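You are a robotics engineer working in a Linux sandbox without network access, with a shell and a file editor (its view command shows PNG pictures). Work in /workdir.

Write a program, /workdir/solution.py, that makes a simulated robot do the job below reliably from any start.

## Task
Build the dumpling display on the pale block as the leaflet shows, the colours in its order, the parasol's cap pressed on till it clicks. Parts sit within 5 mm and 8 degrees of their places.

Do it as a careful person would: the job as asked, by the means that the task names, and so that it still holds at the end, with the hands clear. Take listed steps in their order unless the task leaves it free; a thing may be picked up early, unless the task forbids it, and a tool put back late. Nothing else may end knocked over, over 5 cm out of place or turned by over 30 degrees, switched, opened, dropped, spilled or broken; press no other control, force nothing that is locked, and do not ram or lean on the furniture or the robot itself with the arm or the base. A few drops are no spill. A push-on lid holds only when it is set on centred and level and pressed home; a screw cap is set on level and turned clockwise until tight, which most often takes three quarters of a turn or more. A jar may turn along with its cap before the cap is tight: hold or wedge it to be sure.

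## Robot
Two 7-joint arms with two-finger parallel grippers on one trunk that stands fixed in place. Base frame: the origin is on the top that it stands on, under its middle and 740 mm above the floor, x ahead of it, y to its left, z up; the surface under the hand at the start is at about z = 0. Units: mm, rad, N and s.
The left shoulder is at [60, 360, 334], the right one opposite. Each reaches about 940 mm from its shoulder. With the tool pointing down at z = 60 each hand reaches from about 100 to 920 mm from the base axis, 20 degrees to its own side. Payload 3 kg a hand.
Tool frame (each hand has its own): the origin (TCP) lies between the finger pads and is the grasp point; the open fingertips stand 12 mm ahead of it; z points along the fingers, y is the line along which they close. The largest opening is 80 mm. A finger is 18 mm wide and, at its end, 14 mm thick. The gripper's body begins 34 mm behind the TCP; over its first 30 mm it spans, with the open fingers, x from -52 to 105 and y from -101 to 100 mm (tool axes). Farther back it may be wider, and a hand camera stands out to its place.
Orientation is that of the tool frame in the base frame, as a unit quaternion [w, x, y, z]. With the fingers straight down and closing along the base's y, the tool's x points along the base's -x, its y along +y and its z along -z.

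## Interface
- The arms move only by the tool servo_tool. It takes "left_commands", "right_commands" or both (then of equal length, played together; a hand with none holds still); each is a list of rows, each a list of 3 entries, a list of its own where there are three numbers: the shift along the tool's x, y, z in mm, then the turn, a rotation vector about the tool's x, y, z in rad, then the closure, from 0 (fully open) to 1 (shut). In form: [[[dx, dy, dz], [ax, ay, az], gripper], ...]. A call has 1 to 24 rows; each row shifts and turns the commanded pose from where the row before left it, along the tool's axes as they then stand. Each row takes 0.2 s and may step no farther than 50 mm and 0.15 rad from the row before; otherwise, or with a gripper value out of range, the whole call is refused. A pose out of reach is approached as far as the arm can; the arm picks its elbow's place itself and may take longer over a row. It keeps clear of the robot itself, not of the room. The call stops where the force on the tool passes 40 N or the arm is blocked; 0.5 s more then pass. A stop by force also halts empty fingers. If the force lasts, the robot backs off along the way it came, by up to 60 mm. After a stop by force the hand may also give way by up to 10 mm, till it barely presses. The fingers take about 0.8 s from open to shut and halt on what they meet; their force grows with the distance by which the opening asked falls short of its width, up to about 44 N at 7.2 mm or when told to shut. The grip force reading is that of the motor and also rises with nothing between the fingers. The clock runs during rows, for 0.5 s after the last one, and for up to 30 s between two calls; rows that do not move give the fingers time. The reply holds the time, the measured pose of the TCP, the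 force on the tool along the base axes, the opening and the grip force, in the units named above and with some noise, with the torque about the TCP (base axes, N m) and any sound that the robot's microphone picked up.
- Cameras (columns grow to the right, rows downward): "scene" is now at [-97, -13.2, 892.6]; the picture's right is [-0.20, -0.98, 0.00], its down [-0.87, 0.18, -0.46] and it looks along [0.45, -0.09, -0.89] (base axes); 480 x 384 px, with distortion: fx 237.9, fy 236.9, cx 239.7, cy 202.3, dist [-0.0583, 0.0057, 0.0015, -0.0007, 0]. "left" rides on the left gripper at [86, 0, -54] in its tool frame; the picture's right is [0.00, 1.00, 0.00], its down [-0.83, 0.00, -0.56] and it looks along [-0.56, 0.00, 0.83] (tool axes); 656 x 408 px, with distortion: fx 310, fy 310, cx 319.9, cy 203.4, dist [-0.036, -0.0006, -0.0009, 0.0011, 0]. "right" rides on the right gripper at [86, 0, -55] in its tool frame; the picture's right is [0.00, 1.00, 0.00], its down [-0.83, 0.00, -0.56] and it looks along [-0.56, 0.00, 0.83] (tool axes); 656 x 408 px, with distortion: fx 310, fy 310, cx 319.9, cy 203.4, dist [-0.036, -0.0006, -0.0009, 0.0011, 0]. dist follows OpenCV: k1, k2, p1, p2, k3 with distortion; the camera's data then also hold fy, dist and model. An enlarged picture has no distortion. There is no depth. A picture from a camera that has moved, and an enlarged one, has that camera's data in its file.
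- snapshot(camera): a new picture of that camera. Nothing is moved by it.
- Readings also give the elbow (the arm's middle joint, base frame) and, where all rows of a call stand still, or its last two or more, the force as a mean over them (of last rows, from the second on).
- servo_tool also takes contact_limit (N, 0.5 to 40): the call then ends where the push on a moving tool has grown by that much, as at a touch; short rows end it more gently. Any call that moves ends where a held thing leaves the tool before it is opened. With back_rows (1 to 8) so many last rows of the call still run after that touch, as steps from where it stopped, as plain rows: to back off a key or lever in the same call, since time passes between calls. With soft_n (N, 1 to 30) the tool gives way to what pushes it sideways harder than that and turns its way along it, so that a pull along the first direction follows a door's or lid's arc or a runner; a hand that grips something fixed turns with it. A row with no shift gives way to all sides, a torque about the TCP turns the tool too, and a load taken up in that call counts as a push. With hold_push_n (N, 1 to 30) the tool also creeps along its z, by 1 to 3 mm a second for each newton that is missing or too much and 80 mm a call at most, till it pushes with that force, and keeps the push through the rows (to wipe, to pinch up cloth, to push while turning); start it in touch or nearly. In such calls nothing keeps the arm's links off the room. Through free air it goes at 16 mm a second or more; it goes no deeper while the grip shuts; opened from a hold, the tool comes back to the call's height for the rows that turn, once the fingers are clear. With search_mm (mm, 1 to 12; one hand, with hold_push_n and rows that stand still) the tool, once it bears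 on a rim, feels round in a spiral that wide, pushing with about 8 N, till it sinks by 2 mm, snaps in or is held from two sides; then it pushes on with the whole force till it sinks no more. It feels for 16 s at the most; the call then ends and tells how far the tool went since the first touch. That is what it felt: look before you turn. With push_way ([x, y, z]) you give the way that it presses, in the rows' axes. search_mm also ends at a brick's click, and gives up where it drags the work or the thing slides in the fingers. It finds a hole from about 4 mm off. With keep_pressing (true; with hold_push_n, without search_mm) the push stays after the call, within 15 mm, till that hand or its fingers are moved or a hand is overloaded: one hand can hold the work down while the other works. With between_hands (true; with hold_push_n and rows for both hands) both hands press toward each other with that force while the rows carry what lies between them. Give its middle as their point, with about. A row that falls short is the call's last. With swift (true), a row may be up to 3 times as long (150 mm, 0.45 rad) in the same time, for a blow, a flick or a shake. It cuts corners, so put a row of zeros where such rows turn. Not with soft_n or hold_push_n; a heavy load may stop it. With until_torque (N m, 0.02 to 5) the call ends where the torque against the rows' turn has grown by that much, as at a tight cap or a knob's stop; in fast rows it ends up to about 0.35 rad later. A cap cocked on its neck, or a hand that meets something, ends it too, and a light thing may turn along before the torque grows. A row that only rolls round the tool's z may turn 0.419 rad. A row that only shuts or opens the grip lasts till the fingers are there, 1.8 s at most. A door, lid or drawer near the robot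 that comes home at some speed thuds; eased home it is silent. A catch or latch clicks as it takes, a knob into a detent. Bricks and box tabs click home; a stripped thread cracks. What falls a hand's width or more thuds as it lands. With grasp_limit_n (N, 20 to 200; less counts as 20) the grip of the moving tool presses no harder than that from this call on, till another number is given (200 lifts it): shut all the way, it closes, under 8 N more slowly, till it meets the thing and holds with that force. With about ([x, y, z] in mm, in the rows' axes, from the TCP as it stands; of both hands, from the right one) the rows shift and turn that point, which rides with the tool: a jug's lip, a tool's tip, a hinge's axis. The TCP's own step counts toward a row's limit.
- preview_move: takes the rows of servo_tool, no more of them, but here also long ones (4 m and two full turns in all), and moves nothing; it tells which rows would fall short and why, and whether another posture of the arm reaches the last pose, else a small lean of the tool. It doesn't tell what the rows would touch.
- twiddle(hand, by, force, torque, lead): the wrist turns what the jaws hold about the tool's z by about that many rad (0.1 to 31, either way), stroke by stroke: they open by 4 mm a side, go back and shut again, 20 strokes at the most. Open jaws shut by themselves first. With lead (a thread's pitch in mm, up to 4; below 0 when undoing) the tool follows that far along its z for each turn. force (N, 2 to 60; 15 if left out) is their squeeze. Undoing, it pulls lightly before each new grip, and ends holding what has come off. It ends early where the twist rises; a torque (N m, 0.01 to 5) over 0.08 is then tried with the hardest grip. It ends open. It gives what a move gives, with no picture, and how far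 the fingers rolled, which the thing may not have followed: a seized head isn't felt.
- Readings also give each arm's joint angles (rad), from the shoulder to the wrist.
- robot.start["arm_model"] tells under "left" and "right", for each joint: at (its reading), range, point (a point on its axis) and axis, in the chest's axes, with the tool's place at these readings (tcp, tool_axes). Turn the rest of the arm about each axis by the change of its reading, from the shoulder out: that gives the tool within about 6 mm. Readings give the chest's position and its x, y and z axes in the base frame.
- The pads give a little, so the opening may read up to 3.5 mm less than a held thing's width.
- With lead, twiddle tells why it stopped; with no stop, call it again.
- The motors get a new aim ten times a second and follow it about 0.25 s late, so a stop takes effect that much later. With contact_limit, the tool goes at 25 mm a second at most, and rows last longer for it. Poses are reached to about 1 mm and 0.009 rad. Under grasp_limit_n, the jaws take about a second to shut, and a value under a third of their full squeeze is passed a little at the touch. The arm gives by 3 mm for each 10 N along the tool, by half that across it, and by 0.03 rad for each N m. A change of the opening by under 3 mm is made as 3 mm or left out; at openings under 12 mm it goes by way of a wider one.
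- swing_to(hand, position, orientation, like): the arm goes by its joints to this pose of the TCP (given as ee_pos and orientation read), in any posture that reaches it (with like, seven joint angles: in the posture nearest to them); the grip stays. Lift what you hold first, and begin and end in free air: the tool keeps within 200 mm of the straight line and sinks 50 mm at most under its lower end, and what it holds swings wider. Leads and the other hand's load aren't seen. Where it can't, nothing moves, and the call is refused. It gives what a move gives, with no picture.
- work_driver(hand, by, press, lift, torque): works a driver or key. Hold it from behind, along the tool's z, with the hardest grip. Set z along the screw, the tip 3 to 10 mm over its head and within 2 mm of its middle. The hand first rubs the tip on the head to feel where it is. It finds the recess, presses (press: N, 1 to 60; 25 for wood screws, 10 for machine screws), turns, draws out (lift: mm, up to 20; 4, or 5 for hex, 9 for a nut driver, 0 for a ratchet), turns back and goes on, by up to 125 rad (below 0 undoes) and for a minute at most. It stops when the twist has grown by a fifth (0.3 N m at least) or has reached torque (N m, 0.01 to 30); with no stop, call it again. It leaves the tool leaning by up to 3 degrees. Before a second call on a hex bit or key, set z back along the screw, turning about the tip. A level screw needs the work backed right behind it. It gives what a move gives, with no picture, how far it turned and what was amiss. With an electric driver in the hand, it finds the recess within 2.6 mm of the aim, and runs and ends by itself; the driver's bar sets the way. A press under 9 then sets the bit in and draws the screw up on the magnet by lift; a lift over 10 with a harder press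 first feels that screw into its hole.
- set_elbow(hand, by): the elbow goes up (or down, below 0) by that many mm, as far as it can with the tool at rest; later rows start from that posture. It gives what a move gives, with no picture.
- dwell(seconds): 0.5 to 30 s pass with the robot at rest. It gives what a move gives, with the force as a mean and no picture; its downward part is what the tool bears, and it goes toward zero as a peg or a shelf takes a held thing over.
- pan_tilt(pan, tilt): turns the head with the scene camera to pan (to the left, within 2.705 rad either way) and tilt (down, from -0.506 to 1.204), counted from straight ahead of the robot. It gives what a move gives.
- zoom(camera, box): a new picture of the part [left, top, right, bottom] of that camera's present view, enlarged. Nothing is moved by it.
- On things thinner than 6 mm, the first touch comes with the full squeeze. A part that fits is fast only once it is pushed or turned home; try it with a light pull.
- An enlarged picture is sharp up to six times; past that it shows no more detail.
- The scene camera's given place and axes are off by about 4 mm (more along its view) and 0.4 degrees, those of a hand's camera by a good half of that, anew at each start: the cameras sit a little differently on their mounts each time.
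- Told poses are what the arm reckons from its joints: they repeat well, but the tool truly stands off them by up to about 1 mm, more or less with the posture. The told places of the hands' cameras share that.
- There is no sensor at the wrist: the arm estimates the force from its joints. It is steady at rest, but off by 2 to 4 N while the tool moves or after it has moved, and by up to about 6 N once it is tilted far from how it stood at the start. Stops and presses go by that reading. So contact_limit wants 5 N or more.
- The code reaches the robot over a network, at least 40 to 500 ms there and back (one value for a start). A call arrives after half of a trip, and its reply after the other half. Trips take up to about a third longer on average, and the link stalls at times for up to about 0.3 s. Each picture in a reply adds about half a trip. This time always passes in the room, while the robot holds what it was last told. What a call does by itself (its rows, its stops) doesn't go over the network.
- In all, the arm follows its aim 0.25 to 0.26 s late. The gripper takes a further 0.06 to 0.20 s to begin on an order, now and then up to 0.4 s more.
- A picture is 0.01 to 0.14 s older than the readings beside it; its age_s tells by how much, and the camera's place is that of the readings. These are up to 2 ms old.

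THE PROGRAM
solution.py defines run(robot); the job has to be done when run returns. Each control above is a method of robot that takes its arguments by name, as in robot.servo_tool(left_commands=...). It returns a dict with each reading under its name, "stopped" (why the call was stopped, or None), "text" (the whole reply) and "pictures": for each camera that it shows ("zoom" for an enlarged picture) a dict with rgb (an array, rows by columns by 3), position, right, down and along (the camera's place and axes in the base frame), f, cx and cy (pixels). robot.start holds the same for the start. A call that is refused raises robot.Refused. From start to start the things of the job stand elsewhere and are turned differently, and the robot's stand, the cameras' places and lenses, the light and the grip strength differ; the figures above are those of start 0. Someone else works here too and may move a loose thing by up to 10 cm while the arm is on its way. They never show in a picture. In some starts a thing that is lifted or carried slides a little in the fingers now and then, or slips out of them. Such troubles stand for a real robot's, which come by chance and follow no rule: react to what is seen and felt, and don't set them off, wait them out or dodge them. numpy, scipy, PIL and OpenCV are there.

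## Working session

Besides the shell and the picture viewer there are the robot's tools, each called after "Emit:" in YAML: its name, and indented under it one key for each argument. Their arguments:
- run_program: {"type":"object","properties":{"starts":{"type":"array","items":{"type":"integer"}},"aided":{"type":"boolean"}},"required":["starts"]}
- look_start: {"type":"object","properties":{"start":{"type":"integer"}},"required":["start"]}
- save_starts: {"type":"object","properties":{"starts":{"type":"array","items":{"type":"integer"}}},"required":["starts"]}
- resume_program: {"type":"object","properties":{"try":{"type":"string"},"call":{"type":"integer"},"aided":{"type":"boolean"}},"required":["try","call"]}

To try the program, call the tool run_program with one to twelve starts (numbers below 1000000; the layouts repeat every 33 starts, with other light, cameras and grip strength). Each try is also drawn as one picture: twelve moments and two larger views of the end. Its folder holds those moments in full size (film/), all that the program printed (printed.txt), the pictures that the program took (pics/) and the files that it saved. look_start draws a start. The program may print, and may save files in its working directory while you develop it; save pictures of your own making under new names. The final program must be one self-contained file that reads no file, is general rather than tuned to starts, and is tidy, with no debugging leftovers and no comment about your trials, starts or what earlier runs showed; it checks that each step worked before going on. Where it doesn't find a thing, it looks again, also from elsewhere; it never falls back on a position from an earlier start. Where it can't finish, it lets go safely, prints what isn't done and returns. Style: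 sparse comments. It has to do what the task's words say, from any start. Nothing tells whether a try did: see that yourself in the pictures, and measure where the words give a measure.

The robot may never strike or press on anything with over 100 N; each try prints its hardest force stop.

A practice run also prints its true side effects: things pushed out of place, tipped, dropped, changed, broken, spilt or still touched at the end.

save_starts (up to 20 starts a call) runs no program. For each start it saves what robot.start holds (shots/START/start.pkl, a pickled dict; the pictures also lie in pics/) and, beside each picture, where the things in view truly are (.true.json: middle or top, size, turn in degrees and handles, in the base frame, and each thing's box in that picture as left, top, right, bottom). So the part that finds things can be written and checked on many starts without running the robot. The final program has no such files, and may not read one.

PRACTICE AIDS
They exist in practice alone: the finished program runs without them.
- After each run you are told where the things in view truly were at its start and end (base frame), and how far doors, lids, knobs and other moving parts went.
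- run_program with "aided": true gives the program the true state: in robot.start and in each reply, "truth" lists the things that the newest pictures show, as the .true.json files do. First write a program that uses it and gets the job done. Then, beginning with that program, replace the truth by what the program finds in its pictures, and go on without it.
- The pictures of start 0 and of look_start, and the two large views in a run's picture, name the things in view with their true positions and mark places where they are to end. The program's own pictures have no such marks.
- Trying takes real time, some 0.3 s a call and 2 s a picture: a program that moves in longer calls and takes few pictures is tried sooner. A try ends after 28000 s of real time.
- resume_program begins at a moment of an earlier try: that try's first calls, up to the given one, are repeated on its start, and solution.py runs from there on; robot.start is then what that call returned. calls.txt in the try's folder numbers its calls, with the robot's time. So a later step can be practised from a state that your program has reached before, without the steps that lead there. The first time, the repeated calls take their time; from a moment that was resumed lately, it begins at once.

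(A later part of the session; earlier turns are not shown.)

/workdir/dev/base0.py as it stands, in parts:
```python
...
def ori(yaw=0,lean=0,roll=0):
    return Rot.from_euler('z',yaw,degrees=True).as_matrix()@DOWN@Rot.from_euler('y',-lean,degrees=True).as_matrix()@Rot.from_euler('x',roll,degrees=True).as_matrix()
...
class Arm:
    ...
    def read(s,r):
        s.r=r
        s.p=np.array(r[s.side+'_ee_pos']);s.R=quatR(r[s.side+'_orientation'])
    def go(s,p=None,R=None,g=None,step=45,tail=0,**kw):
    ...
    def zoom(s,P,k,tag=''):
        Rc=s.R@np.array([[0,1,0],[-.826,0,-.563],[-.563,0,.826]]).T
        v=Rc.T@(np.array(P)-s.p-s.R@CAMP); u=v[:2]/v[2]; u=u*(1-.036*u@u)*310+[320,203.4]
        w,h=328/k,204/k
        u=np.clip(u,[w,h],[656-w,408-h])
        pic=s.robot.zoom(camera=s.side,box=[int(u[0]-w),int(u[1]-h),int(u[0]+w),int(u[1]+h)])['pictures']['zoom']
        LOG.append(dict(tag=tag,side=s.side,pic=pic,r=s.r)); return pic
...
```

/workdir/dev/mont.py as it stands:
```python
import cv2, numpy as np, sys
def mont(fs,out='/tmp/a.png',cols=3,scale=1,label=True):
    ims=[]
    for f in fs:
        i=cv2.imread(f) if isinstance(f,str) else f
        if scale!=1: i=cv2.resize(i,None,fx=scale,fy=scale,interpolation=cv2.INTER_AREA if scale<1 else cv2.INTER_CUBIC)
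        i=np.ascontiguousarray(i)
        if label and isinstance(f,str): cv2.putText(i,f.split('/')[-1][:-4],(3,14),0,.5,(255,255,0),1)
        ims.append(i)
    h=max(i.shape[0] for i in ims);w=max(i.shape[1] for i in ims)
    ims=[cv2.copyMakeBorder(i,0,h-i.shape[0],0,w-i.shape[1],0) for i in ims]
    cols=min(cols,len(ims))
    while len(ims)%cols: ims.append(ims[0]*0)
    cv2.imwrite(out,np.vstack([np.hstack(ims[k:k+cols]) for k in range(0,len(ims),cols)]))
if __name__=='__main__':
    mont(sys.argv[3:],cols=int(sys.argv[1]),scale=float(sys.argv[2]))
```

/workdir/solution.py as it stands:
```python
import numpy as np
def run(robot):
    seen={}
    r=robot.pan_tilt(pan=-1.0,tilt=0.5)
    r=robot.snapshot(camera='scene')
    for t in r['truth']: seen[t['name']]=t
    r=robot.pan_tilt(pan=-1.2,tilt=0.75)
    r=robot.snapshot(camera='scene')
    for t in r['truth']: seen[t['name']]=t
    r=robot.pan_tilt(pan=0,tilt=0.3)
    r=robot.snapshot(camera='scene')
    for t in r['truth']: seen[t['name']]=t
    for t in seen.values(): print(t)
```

View /tmp/a.png

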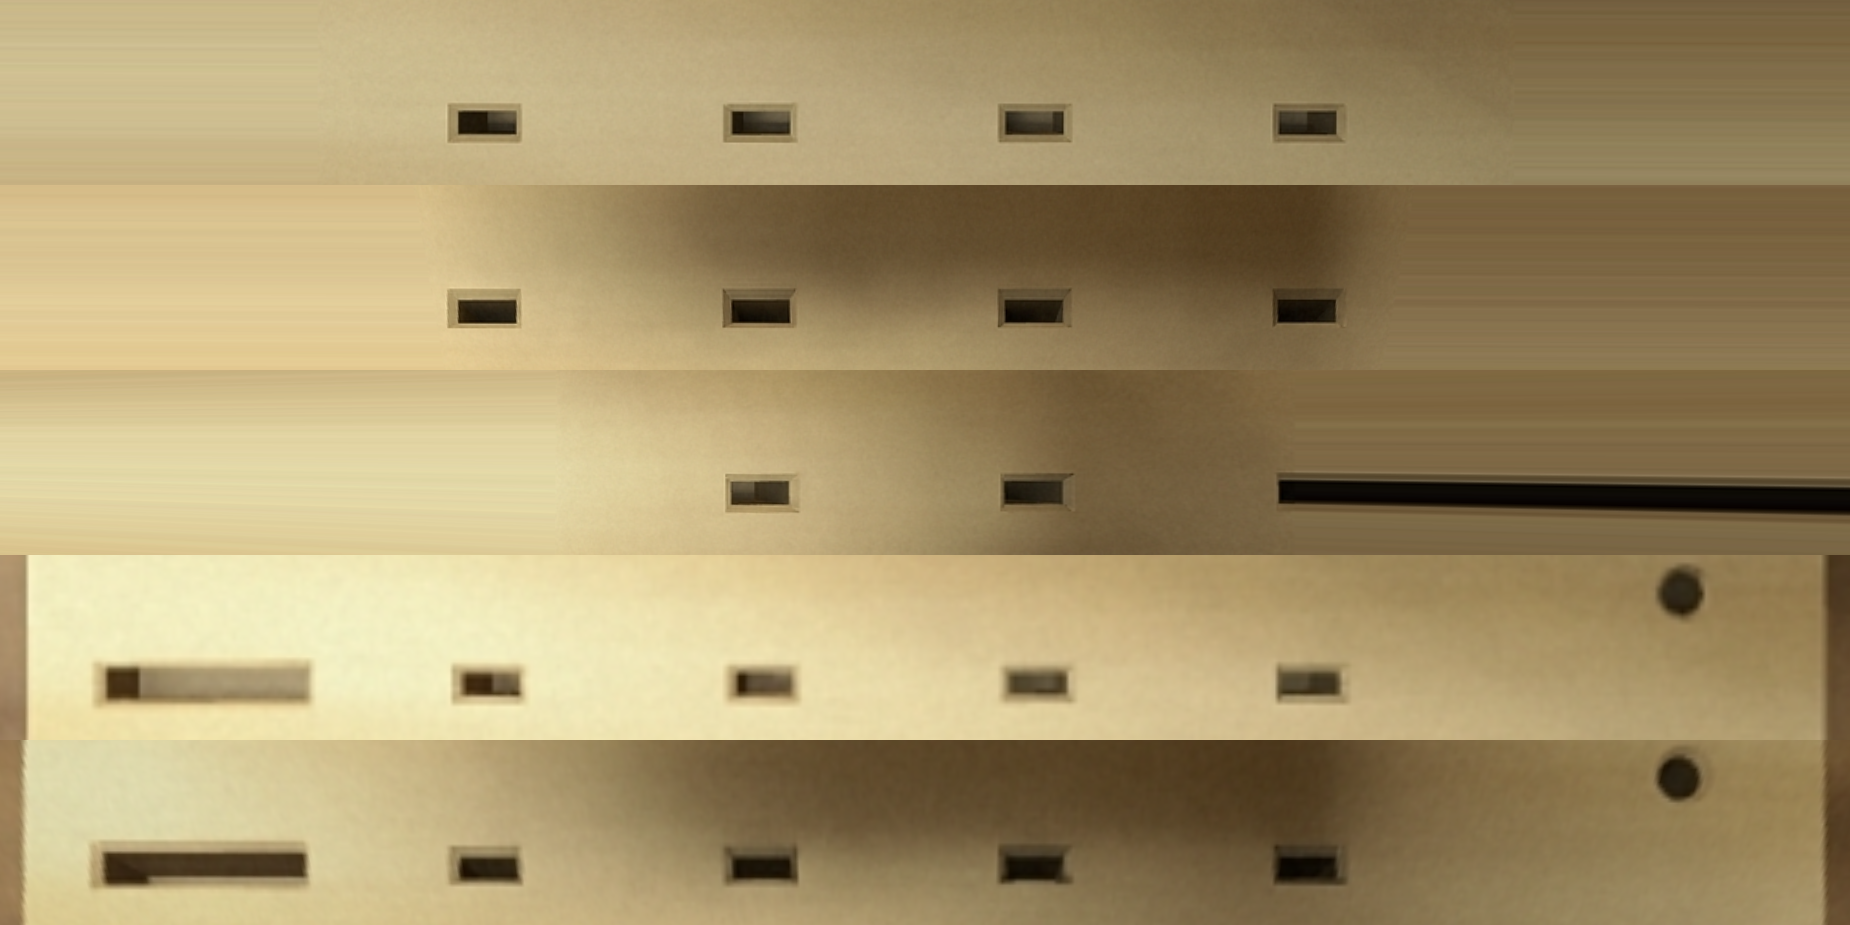

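View /tmp/b.png

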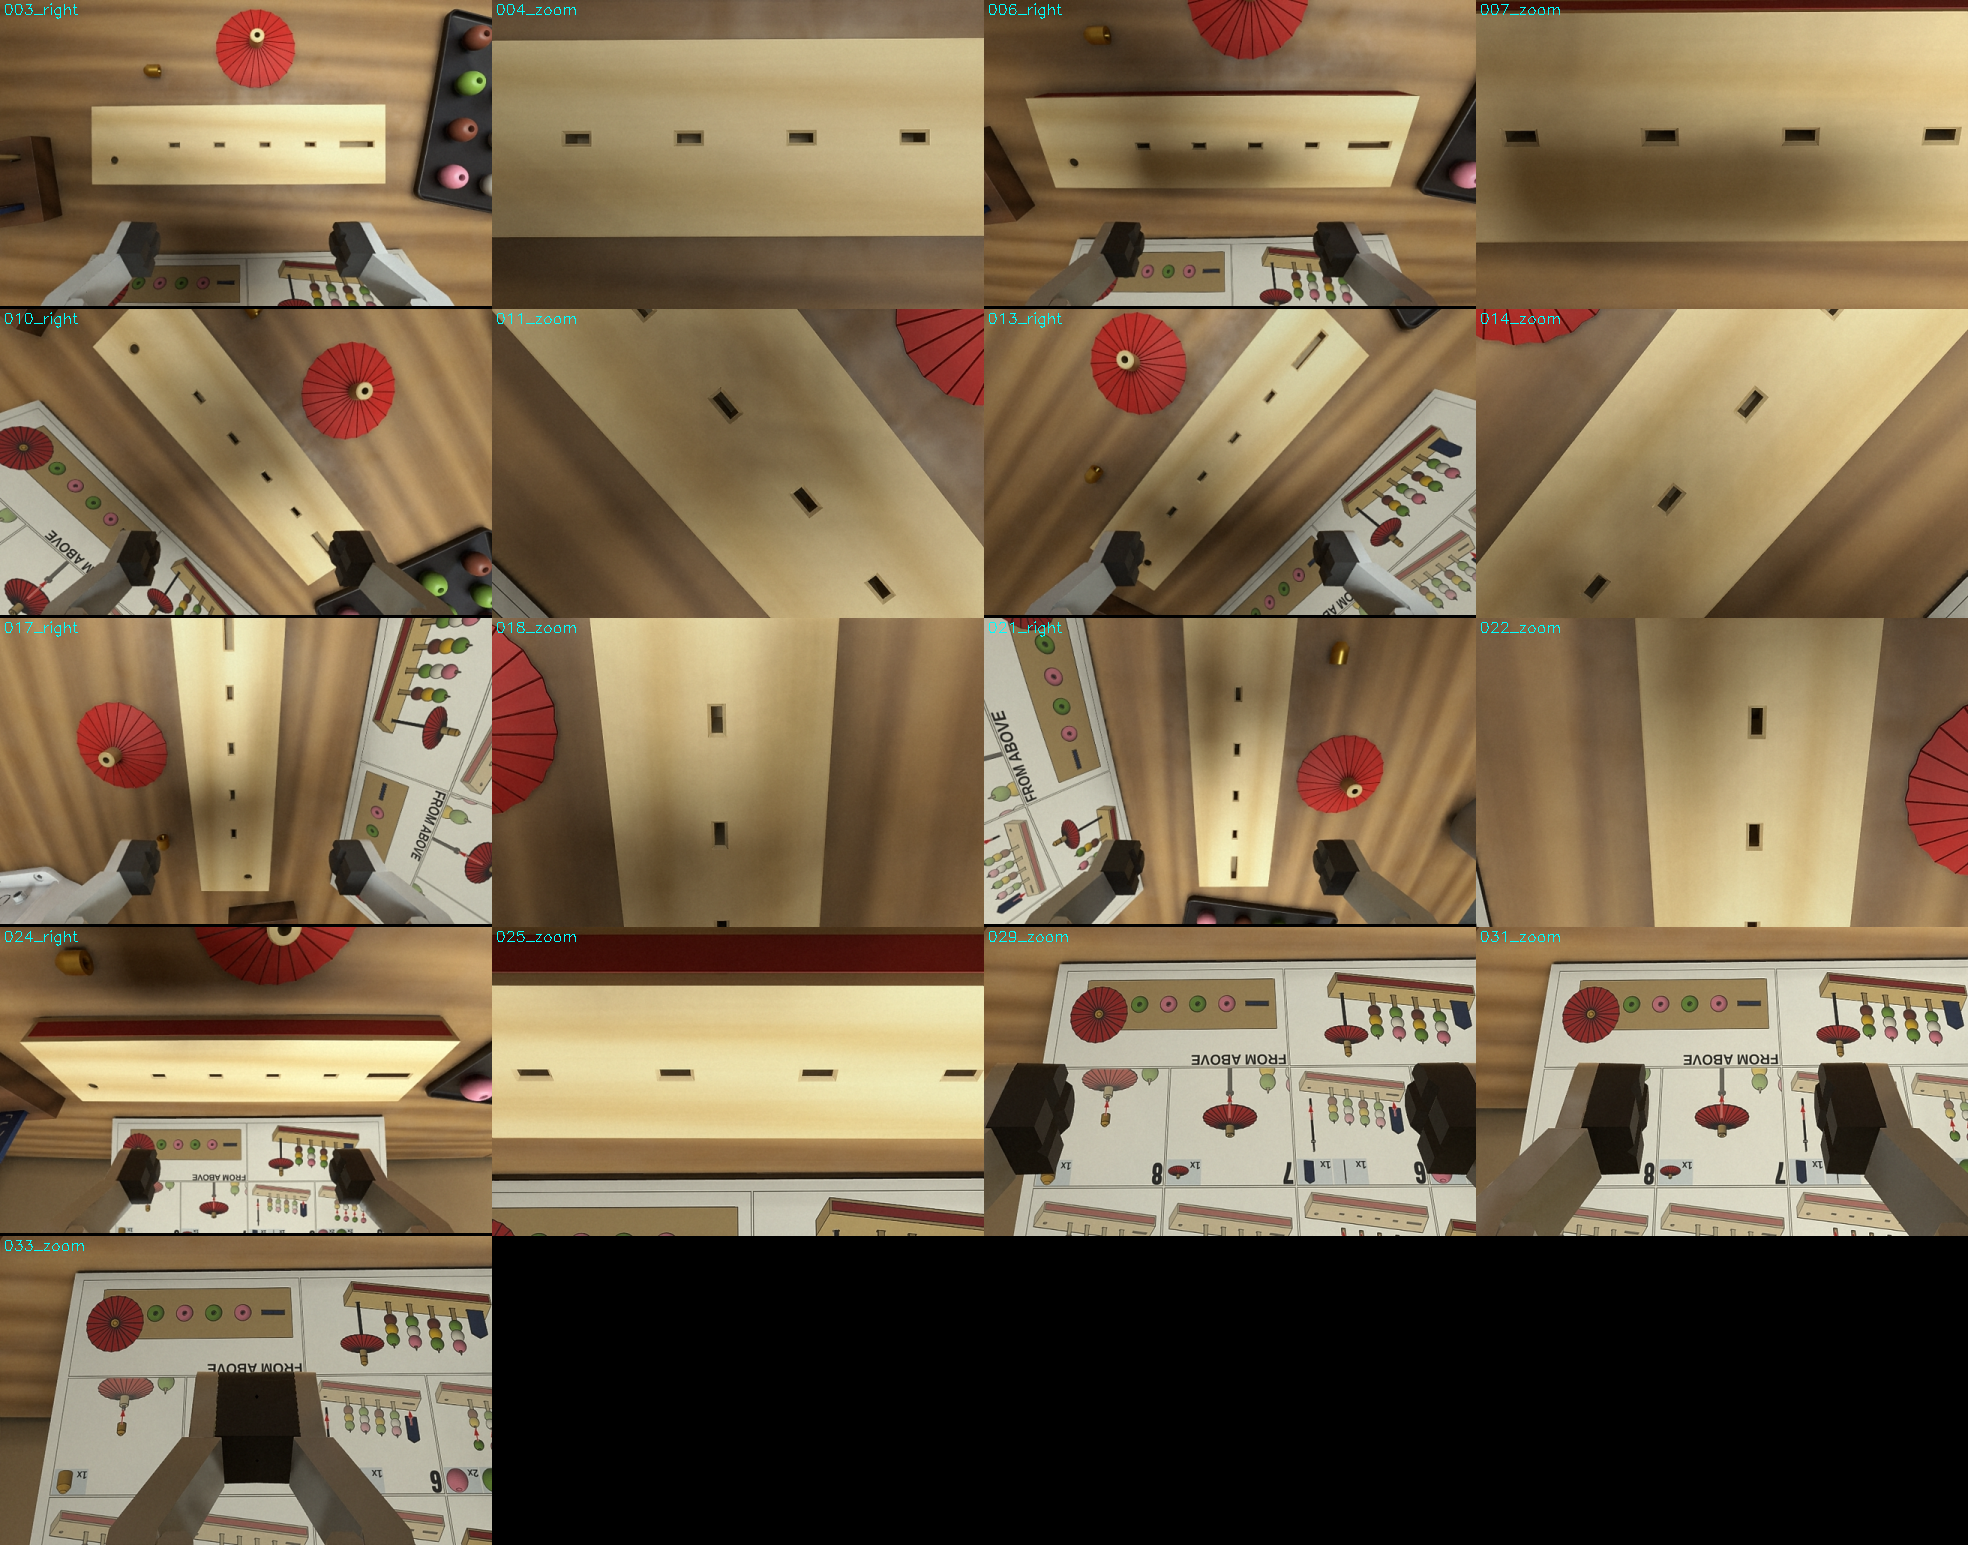

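```bash
cd /workdir; sed -i '/r=np.linalg.norm(st/d; /print(s,/d' dev/t2.py; python3 dev/t2.py
```

```text
(no output)
```

View /tmp/a.png

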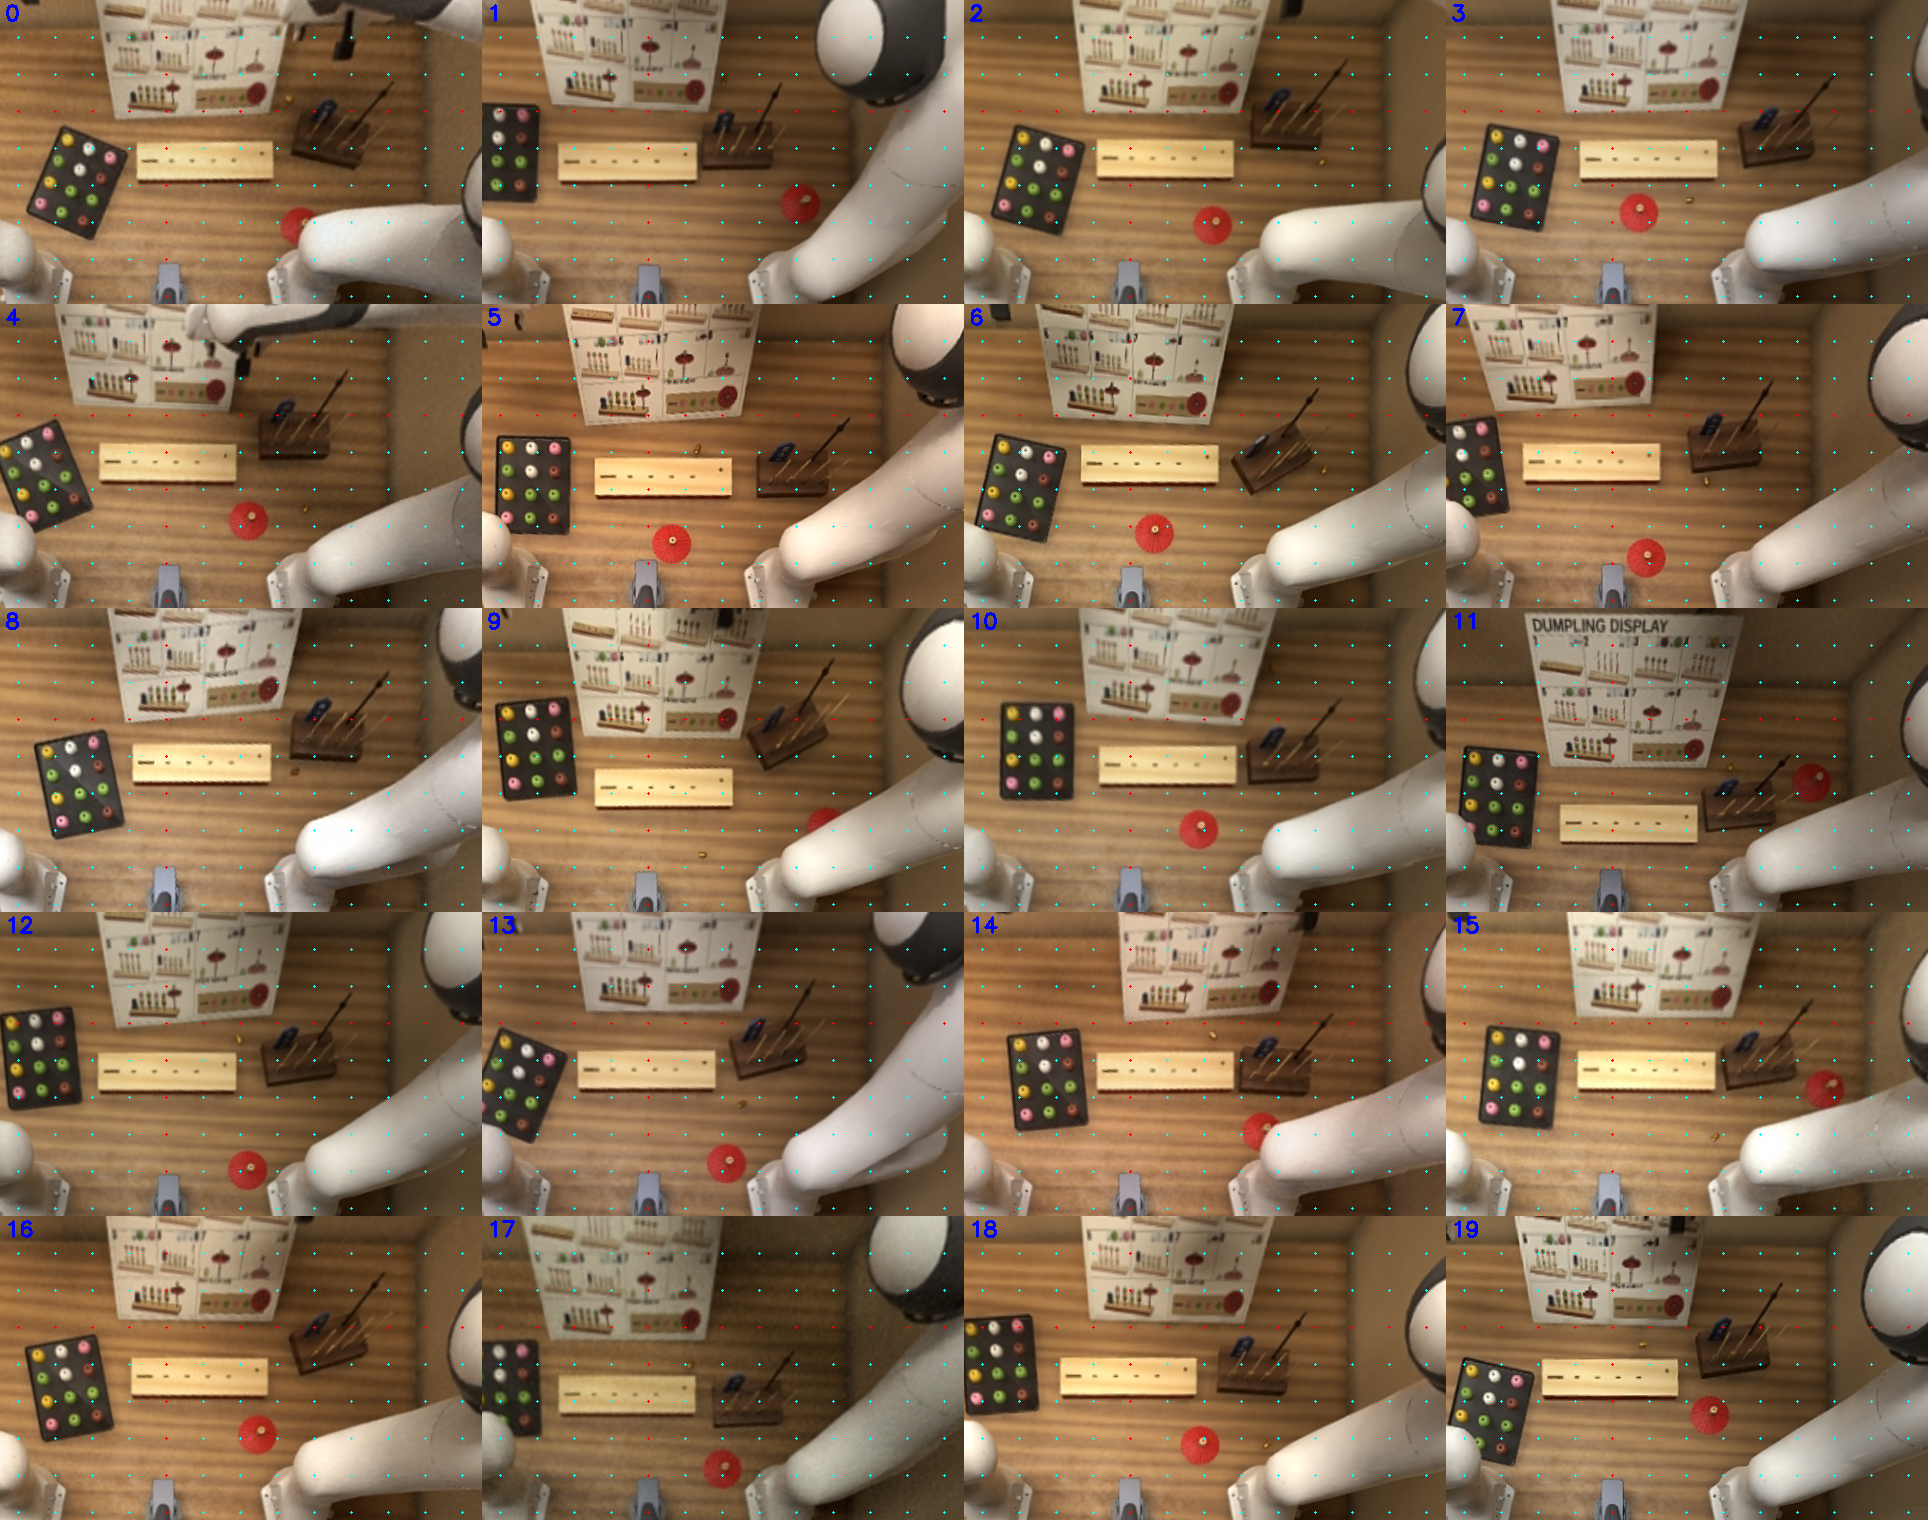

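View /tmp/b.png

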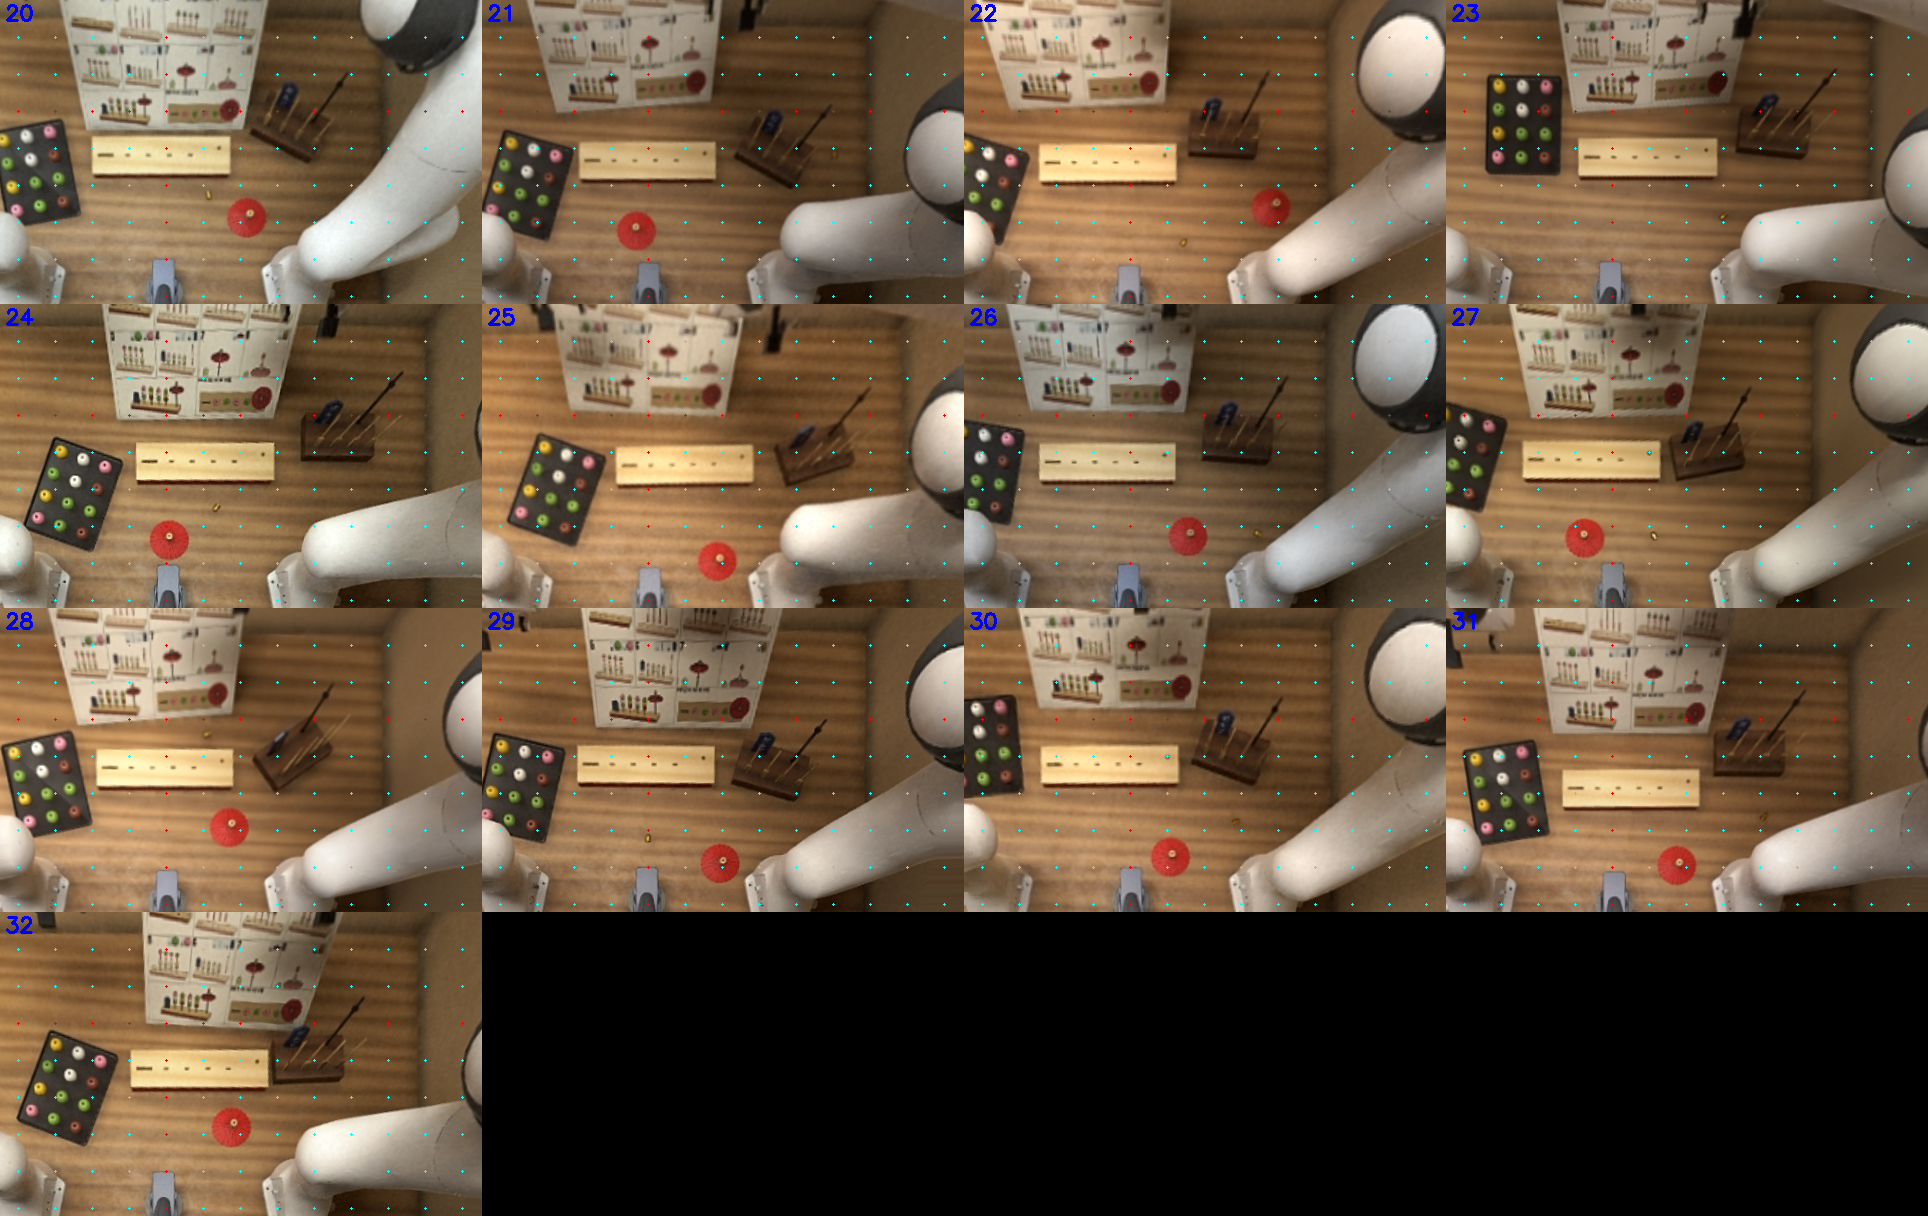

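```bash
cd /workdir; cat dev/base0.py > solution.py; cat >> solution.py <<'E'
def run(robot):
    L=Arm(robot,'left');R=Arm(robot,'right')
    def j(a): print('   ',a.r[a.side+'_joint angles'],a.r[a.side+'_elbow'])
    L.go([480,360,300],ori(0));j(L)
    L.go([480,360,140]);j(L)
    t=time.time(); r=robot.preview_move(left_commands=[[[40,0,0],[0,0,0],0]]*9); print(time.time()-t,r)
    r=robot.preview_move(left_commands=[[[0,-100,0],[0,0,0],0]]*9); print(r['text'])
    r=robot.preview_move(left_commands=[[[0,-360,0],[0,0,0],0]]+[[[50,0,0],[0,0,0],0]]*9); print(r['text'])
    r=robot.preview_move(left_commands=[[[100,0,0],[0,0,0],0]]); print(r['text'])
    for x in (420,400,385,370,355,340,325,310,290,270): L.go([x,360,140]);j(L)
    for x in (330,400,480): L.go([x,360,140]);j(L)
    L.go([480,100,200]);j(L); L.go([480,360,140]);j(L)
    r=robot.set_elbow(hand='left',by=200); L.read(r); print(r['text']);j(L)
    L.go([480,360,300])
    t=time.time()
    r=robot.swing_to(hand='left',position=[400,0,300],orientation=[0,0,1,0],like=[0.8,0,0,2.3,0,0.8,0.8]); print(time.time()-t,r['text']); L.read(r);L.cp,L.cR=L.p,L.R;j(L)
    L.go([400,0,200]);j(L)
    L.go([400,0,300]);j(L)
    r=robot.swing_to(hand='left',position=[400,0,300],orientation=[0,0,1,0],like=[0.0,0,0.8,2.3,0,0.8,0.8]); print(r['t'],r['stopped']); L.read(r);L.cp,L.cR=L.p,L.R;j(L)
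    for i in range(2):
        L.go([400,0,200]);j(L)
        L.go([400,360,300]);j(L)
        L.go([400,0,300]);j(L)
    L.go([400,360,450]);j(L)
    R.go([420,-200,300],ori(0));j(R)
    R.go([300,200,250],ori(0));j(R)
    R.go([230,300,200],ori(0));j(R)
    r=robot.preview_move(right_commands=[[[10,0,0],[0,0,0],0]]*12); print(r['text'])
    r=robot.preview_move(right_commands=[[[0,0,180],[0,0,0],0]]+[[[10,0,0],[0,0,0],0]]*12); print(r['text'])
    r=robot.preview_move(right_commands=[[[0,60,180],[0,0,0],0],[[0,0,0],[0,0,3.14],0]]+[[[-10,0,0],[0,0,0],0]]*12); print(r['text'])
    R.zoom(R.p+[0,40,0],6);
E
```

```text
(no output)
```

Emit:
run_program:
  starts: [3]

```text
start 3: the program ran to its end; ended at 53 s after 41 calls; force stops 0; side effects: none; picture: runs/011_start3/film.png
truly, at the start (base frame, mm): bamboo stick middle [372.0, -378.0, 85.0], turned -81.0 degrees; bamboo stick middle [379.0, -422.0, 85.0], turned -81.0 degrees; bamboo stick middle [386.0, -467.0, 85.0], turned -81.0 degrees; bamboo stick middle [393.0, -511.0, 85.0], turned -81.0 degrees; green dumpling middle [281.0, 209.0, 18.0], turned -102.0 degrees; white dumpling middle [415.0, 245.0, 18.0], turned -102.0 degrees; pink dumpling middle [245.0, 343.0, 18.0], turned -102.0 degrees; brown dumpling middle [341.0, 197.0, 18.0], turned -102.0 degrees; yellow dumpling middle [305.0, 331.0, 18.0], turned -102.0 degrees; green dumpling middle [366.0, 318.0, 18.0], turned -102.0 degrees; green dumpling middle [232.0, 282.0, 18.0], turned -102.0 degrees; white dumpling middle [354.0, 257.0, 18.0], turned -102.0 degrees; pink dumpling middle [402.0, 184.0, 18.0], turned -102.0 degrees; brown dumpling middle [220.0, 221.0, 18.0], turned -102.0 degrees; yellow dumpling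 middle [427.0, 306.0, 18.0], turned -102.0 degrees; green dumpling middle [293.0, 270.0, 18.0], turned -102.0 degrees
truly, at the end (base frame, mm): green dumpling middle [281.0, 209.0, 18.0], turned -102.0 degrees; white dumpling middle [415.0, 245.0, 18.0], turned -102.0 degrees; pink dumpling middle [245.0, 343.0, 18.0], turned -102.0 degrees; brown dumpling middle [341.0, 197.0, 18.0], turned -102.0 degrees; yellow dumpling middle [305.0, 331.0, 18.0], turned -102.0 degrees; green dumpling middle [366.0, 318.0, 18.0], turned -102.0 degrees; green dumpling middle [232.0, 282.0, 18.0], turned -102.0 degrees; white dumpling middle [354.0, 257.0, 18.0], turned -102.0 degrees; pink dumpling middle [402.0, 184.0, 18.0], turned -102.0 degrees; brown dumpling middle [220.0, 221.0, 18.0], turned -102.0 degrees; yellow dumpling middle [427.0, 306.0, 18.0], turned -102.0 degrees; green dumpling middle [293.0, 270.0, 18.0], turned -102.0 degrees; parasol canopy middle [230.0, -71.0, 19.0], turned -83.0 degrees; dumpling tray middle [323.0, 264.0, 6.0], turned -102.0 degrees
, 2.292, 0.122, 0.974, 0.724] [67.9, 305.9, 656.1]
left t 34.8 p [399.2  -0.5 200.4] err [-0.8 -0.5  0.4] [ 0.002  0.    -0.002] None w 79.9 F [1.3, 2.3, 1.2]
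    [0.094, 0.056, 0.721, 2.393, -0.056, 0.71, 0.859] [133.8, 298.0, 646.1]
left t 37.1 p [399.9 359.5 300.1] err [-0.1 -0.5  0.1] [-0.006  0.002 -0.002] None w 79.9 F [1.8, -0.2, -0.9]
    [-0.122, -0.628, 0.119, 2.747, 0.087, 1.021, -0.07] [-58.1, 336.0, 637.9]
left t 39.3 p [398.6  -0.5 300.2] err [-1.4 -0.5  0.2] [0.006 0.    0.   ] None w 79.9 F [0.4, 2.4, -0.7]
    [0.075, -0.159, 0.724, 2.29, 0.124, 0.979, 0.728] [67.1, 305.0, 655.9]
left t 40.4 p [399.3  -0.4 199.7] err [-0.7 -0.4 -0.3] [0.002 0.    0.   ] None w 79.9 F [1.8, 1.7, 0.3]
    [0.073, 0.059, 0.74, 2.393, -0.059, 0.709, 0.86] [134.9, 298.8, 646.0]
left t 42.8 p [400.4 359.5 299.8] err [ 0.4 -0.5 -0.2] [-0.006  0.002 -0.002] None w 79.9 F [0.2, 1.1, -0.2]
    [-0.162, -0.63, 0.161, 2.747, 0.115, 1.023, -0.093] [-57.1, 328.1, 636.9]
left t 44.9 p [3.984e+02 1.000e-01 2.998e+02] err [-1.6  0.1 -0.2] [0.006 0.    0.   ] None w 79.9 F [2.0, -0.2, 0.3]
    [0.021, -0.168, 0.777, 2.292, 0.138, 0.979, 0.716] [64.0, 302.2, 655.0]
left t 47.3 p [399.2 359.3 450. ] err [-0.8 -0.7  0. ] [-0.004  0.002 -0.002] None w 79.9 F [1.3, 1.3, -0.2]
    [-0.122, -0.703, 0.091, 2.41, 0.063, 1.435, -0.061] [-79.9, 335.0, 628.1]
right t 48.8 p [ 419.8 -199.9  300. ] err [-0.2  0.1  0. ] [-0.002  0.004 -0.002] None w 79.9 F [2.1, -0.7, -2.2]
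    [0.204, -0.445, 0.209, 2.604, 0.105, 0.972, 0.337] [-5.1, -356.0, 654.0]
right t 51.5 p [299.9 200.  249.6] err [-0.1  0.  -0.4] [-0.002  0.     0.   ] None w 79.9 F [1.0, 0.6, -0.7]
    [0.562, 0.33, 0.651, 1.93, -0.243, 0.962, 1.328] [173.0, -229.9, 611.9]
right t 52.6 p [230.8 300.1 199.6] err [ 0.8  0.1 -0.4] [-0.004  0.002 -0.002] None w 79.9 F [1.7, 0.8, -1.8]
    [0.801, 0.641, 0.628, 1.632, -0.429, 1.014, 1.567] [194.1, -152.0, 547.9]
right hand would fall short: row 5, 6, 7, 8, 9, 10, 11, 12 (row 5: the arm would meet the other arm; short by 10.0 mm and 0.0 rad; no clear posture reaches the last pose from here)
right hand would fall short: row 1, 2, 3, 4, 5, 6, 7, 8, 9, 10, 11, 12, 13 (row 1: the arm would meet the robot's body; short by 84.0 mm and 0.0 rad; no clear posture reaches the last pose from here)
right hand would fall short: row 1, 2, 3, 4, 5, 6, 7, 8, 9, 10, 11, 12, 13, 14 (row 1: the arm would meet the other arm; short by 116.0 mm and 0.0 rad; no clear posture reaches the last pose from here)
```

```bash
cd /workdir; D=$(ls -d runs/* | tail -1); grep -vE "^(right|left)_|^chest|^head" $D/printed.txt | sed 's/ err .*\] None w.*//' | cut -c1-900;  python3 dev/mont.py 1 1 $(ls $D/pics/*.png | tail -1)
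```

```text
left t 1.4 p [479.2 359.8 300.2]
    [0.037, -0.353, -0.035, 2.532, -0.012, 0.958, 0.009] [28.1, 364.1, 658.9]
left t 2.7 p [479.7 360.4 139.5]
    [0.037, 0.0, -0.038, 2.665, 0.0, 0.48, -0.002] [142.1, 360.0, 649.7]
0.3732180595397949 {'stopped': None, 'text': "left hand would fall short: row 4, 5, 6, 7, 8, 9 (row 4: the arm would meet the robot's body; short by 6.0 mm and 0.0 rad; no clear posture reaches the last pose from here)", 'left hand would fall short': "row 4, 5, 6, 7, 8, 9 (row 4: the arm would meet the robot's body; short by 6.0 mm and 0.0 rad; no clear posture reaches the last pose from here)", 'pictures': {}}
left hand would fall short: row 7, 8, 9 (row 7: the arm would meet the other arm; short by 58.0 mm and 0.0 rad; no clear posture reaches the last pose from here)
left hand would fall short: row 9, 10 (row 9: the arm would meet the robot's body; short by 25.0 mm and 0.0 rad; no clear posture reaches the last pose from here)
every row is in reach
left t 3.8 p [419.5 360.  140.4]
    [0.033, -0.155, -0.037, 2.857, -0.014, 0.436, 0.01] [93.1, 361.8, 659.0]
left t 4.6 p [399.8 360.3 140. ]
    [0.03, -0.209, -0.037, 2.916, -0.017, 0.433, 0.01] [75.0, 363.0, 660.1]
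left t 5.3 p [385.1 359.9 139.8]
    [0.03, -0.253, -0.035, 2.962, -0.021, 0.431, 0.014] [61.0, 363.1, 661.0]
left t 6.1 p [369.3 359.8 139.6]
    [0.026, -0.302, -0.033, 3.011, -0.024, 0.433, 0.017] [45.0, 362.9, 660.0]
left t 9.0 p [354.8 359.7 140.2]
    [-1.011, -0.864, 1.332, 2.951, 1.187, 0.923, -0.777] [7.1, 125.1, 554.1]
left t 9.8 p [339.7 359.8 140.2]
    [-0.939, -0.888, 1.295, 2.998, 1.192, 0.932, -0.77] [-11.8, 126.9, 551.0]
left t 10.5 p [325.7 359.8 139.4]
    [-0.918, -1.03, 1.332, 3.033, 1.272, 1.058, -0.796] [-34.9, 104.0, 513.9]
left t 11.2 p [325.8 359.7 139.6]
    [-0.92, -1.028, 1.332, 3.032, 1.271, 1.058, -0.796] [-34.0, 104.2, 514.0]
left t 12.0 p [325.8 359.7 139.6]
    [-0.918, -1.028, 1.332, 3.032, 1.271, 1.058, -0.796] [-34.0, 104.2, 514.0]
left t 12.7 p [325.8 359.7 139.6]
    [-0.918, -1.028, 1.332, 3.032, 1.271, 1.058, -0.796] [-34.0, 104.2, 514.0]
left t 13.8 p [385.9 360.5 140.1]
    [-1.175, -0.946, 1.438, 2.847, 1.243, 1.016, -0.827] [39.0, 98.2, 527.0]
left t 14.8 p [455.9 359.8 139.7]
    [-1.431, -0.915, 1.571, 2.632, 1.208, 1.012, -0.815] [107.0, 100.9, 526.9]
left t 15.7 p [536.3 360.3 139.4]
    [-1.689, -0.937, 1.705, 2.377, 1.173, 1.047, -0.771] [172.0, 110.0, 512.2]
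left t 17.6 p [535.1  99.8 200.3]
    [-1.3, -0.983, 1.637, 2.145, 1.086, 1.215, -0.195] [68.1, 82.0, 505.1]
left t 19.5 p [536.1 360.6 139.4]
    [-1.688, -0.93, 1.705, 2.381, 1.175, 1.04, -0.775] [172.0, 111.2, 514.0]
t: 21.2
left hand out of reach, approached as far as the arm can: row 1
    [-2.084, -0.257, 2.126, 2.468, 0.407, 0.574, -0.291] [180.9, 288.0, 628.9]
left t 23.3 p [536.6 358.8 300. ]
6.552200555801392 t: 29.5
    [0.712, -0.119, 0.099, 2.292, 0.016, 0.969, 0.806] [88.1, 324.8, 658.2]
left t 30.6 p [399.5  -0.  199.5]
    [0.702, 0.042, 0.112, 2.396, -0.005, 0.705, 0.822] [127.0, 291.1, 645.8]
left t 31.8 p [3.989e+02 3.000e-01 2.996e+02]
    [0.693, -0.122, 0.119, 2.299, 0.017, 0.965, 0.805] [87.2, 324.9, 657.9]
33.6 None
    [0.094, -0.155, 0.702, 2.292, 0.122, 0.974, 0.724] [67.9, 305.9, 656.1]
left t 34.8 p [399.2  -0.5 200.4]
    [0.094, 0.056, 0.721, 2.393, -0.056, 0.71, 0.859] [133.8, 298.0, 646.1]
left t 37.1 p [399.9 359.5 300.1]
    [-0.122, -0.628, 0.119, 2.747, 0.087, 1.021, -0.07] [-58.1, 336.0, 637.9]
left t 39.3 p [398.6  -0.5 300.2]
    [0.075, -0.159, 0.724, 2.29, 0.124, 0.979, 0.728] [67.1, 305.0, 655.9]
left t 40.4 p [399.3  -0.4 199.7]
    [0.073, 0.059, 0.74, 2.393, -0.059, 0.709, 0.86] [134.9, 298.8, 646.0]
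left t 42.8 p [400.4 359.5 299.8]
    [-0.162, -0.63, 0.161, 2.747, 0.115, 1.023, -0.093] [-57.1, 328.1, 636.9]
left t 44.9 p [3.984e+02 1.000e-01 2.998e+02]
    [0.021, -0.168, 0.777, 2.292, 0.138, 0.979, 0.716] [64.0, 302.2, 655.0]
left t 47.3 p [399.2 359.3 450. ]
    [-0.122, -0.703, 0.091, 2.41, 0.063, 1.435, -0.061] [-79.9, 335.0, 628.1]
right t 48.8 p [ 419.8 -199.9  300. ]
    [0.204, -0.445, 0.209, 2.604, 0.105, 0.972, 0.337] [-5.1, -356.0, 654.0]
right t 51.5 p [299.9 200.  249.6]
    [0.562, 0.33, 0.651, 1.93, -0.243, 0.962, 1.328] [173.0, -229.9, 611.9]
right t 52.6 p [230.8 300.1 199.6]
    [0.801, 0.641, 0.628, 1.632, -0.429, 1.014, 1.567] [194.1, -152.0, 547.9]
right hand would fall short: row 5, 6, 7, 8, 9, 10, 11, 12 (row 5: the arm would meet the other arm; short by 10.0 mm and 0.0 rad; no clear posture reaches the last pose from here)
right hand would fall short: row 1, 2, 3, 4, 5, 6, 7, 8, 9, 10, 11, 12, 13 (row 1: the arm would meet the robot's body; short by 84.0 mm and 0.0 rad; no clear posture reaches the last pose from here)
right hand would fall short: row 1, 2, 3, 4, 5, 6, 7, 8, 9, 10, 11, 12, 13, 14 (row 1: the arm would meet the other arm; short by 116.0 mm and 0.0 rad; no clear posture reaches the last pose from here)
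```

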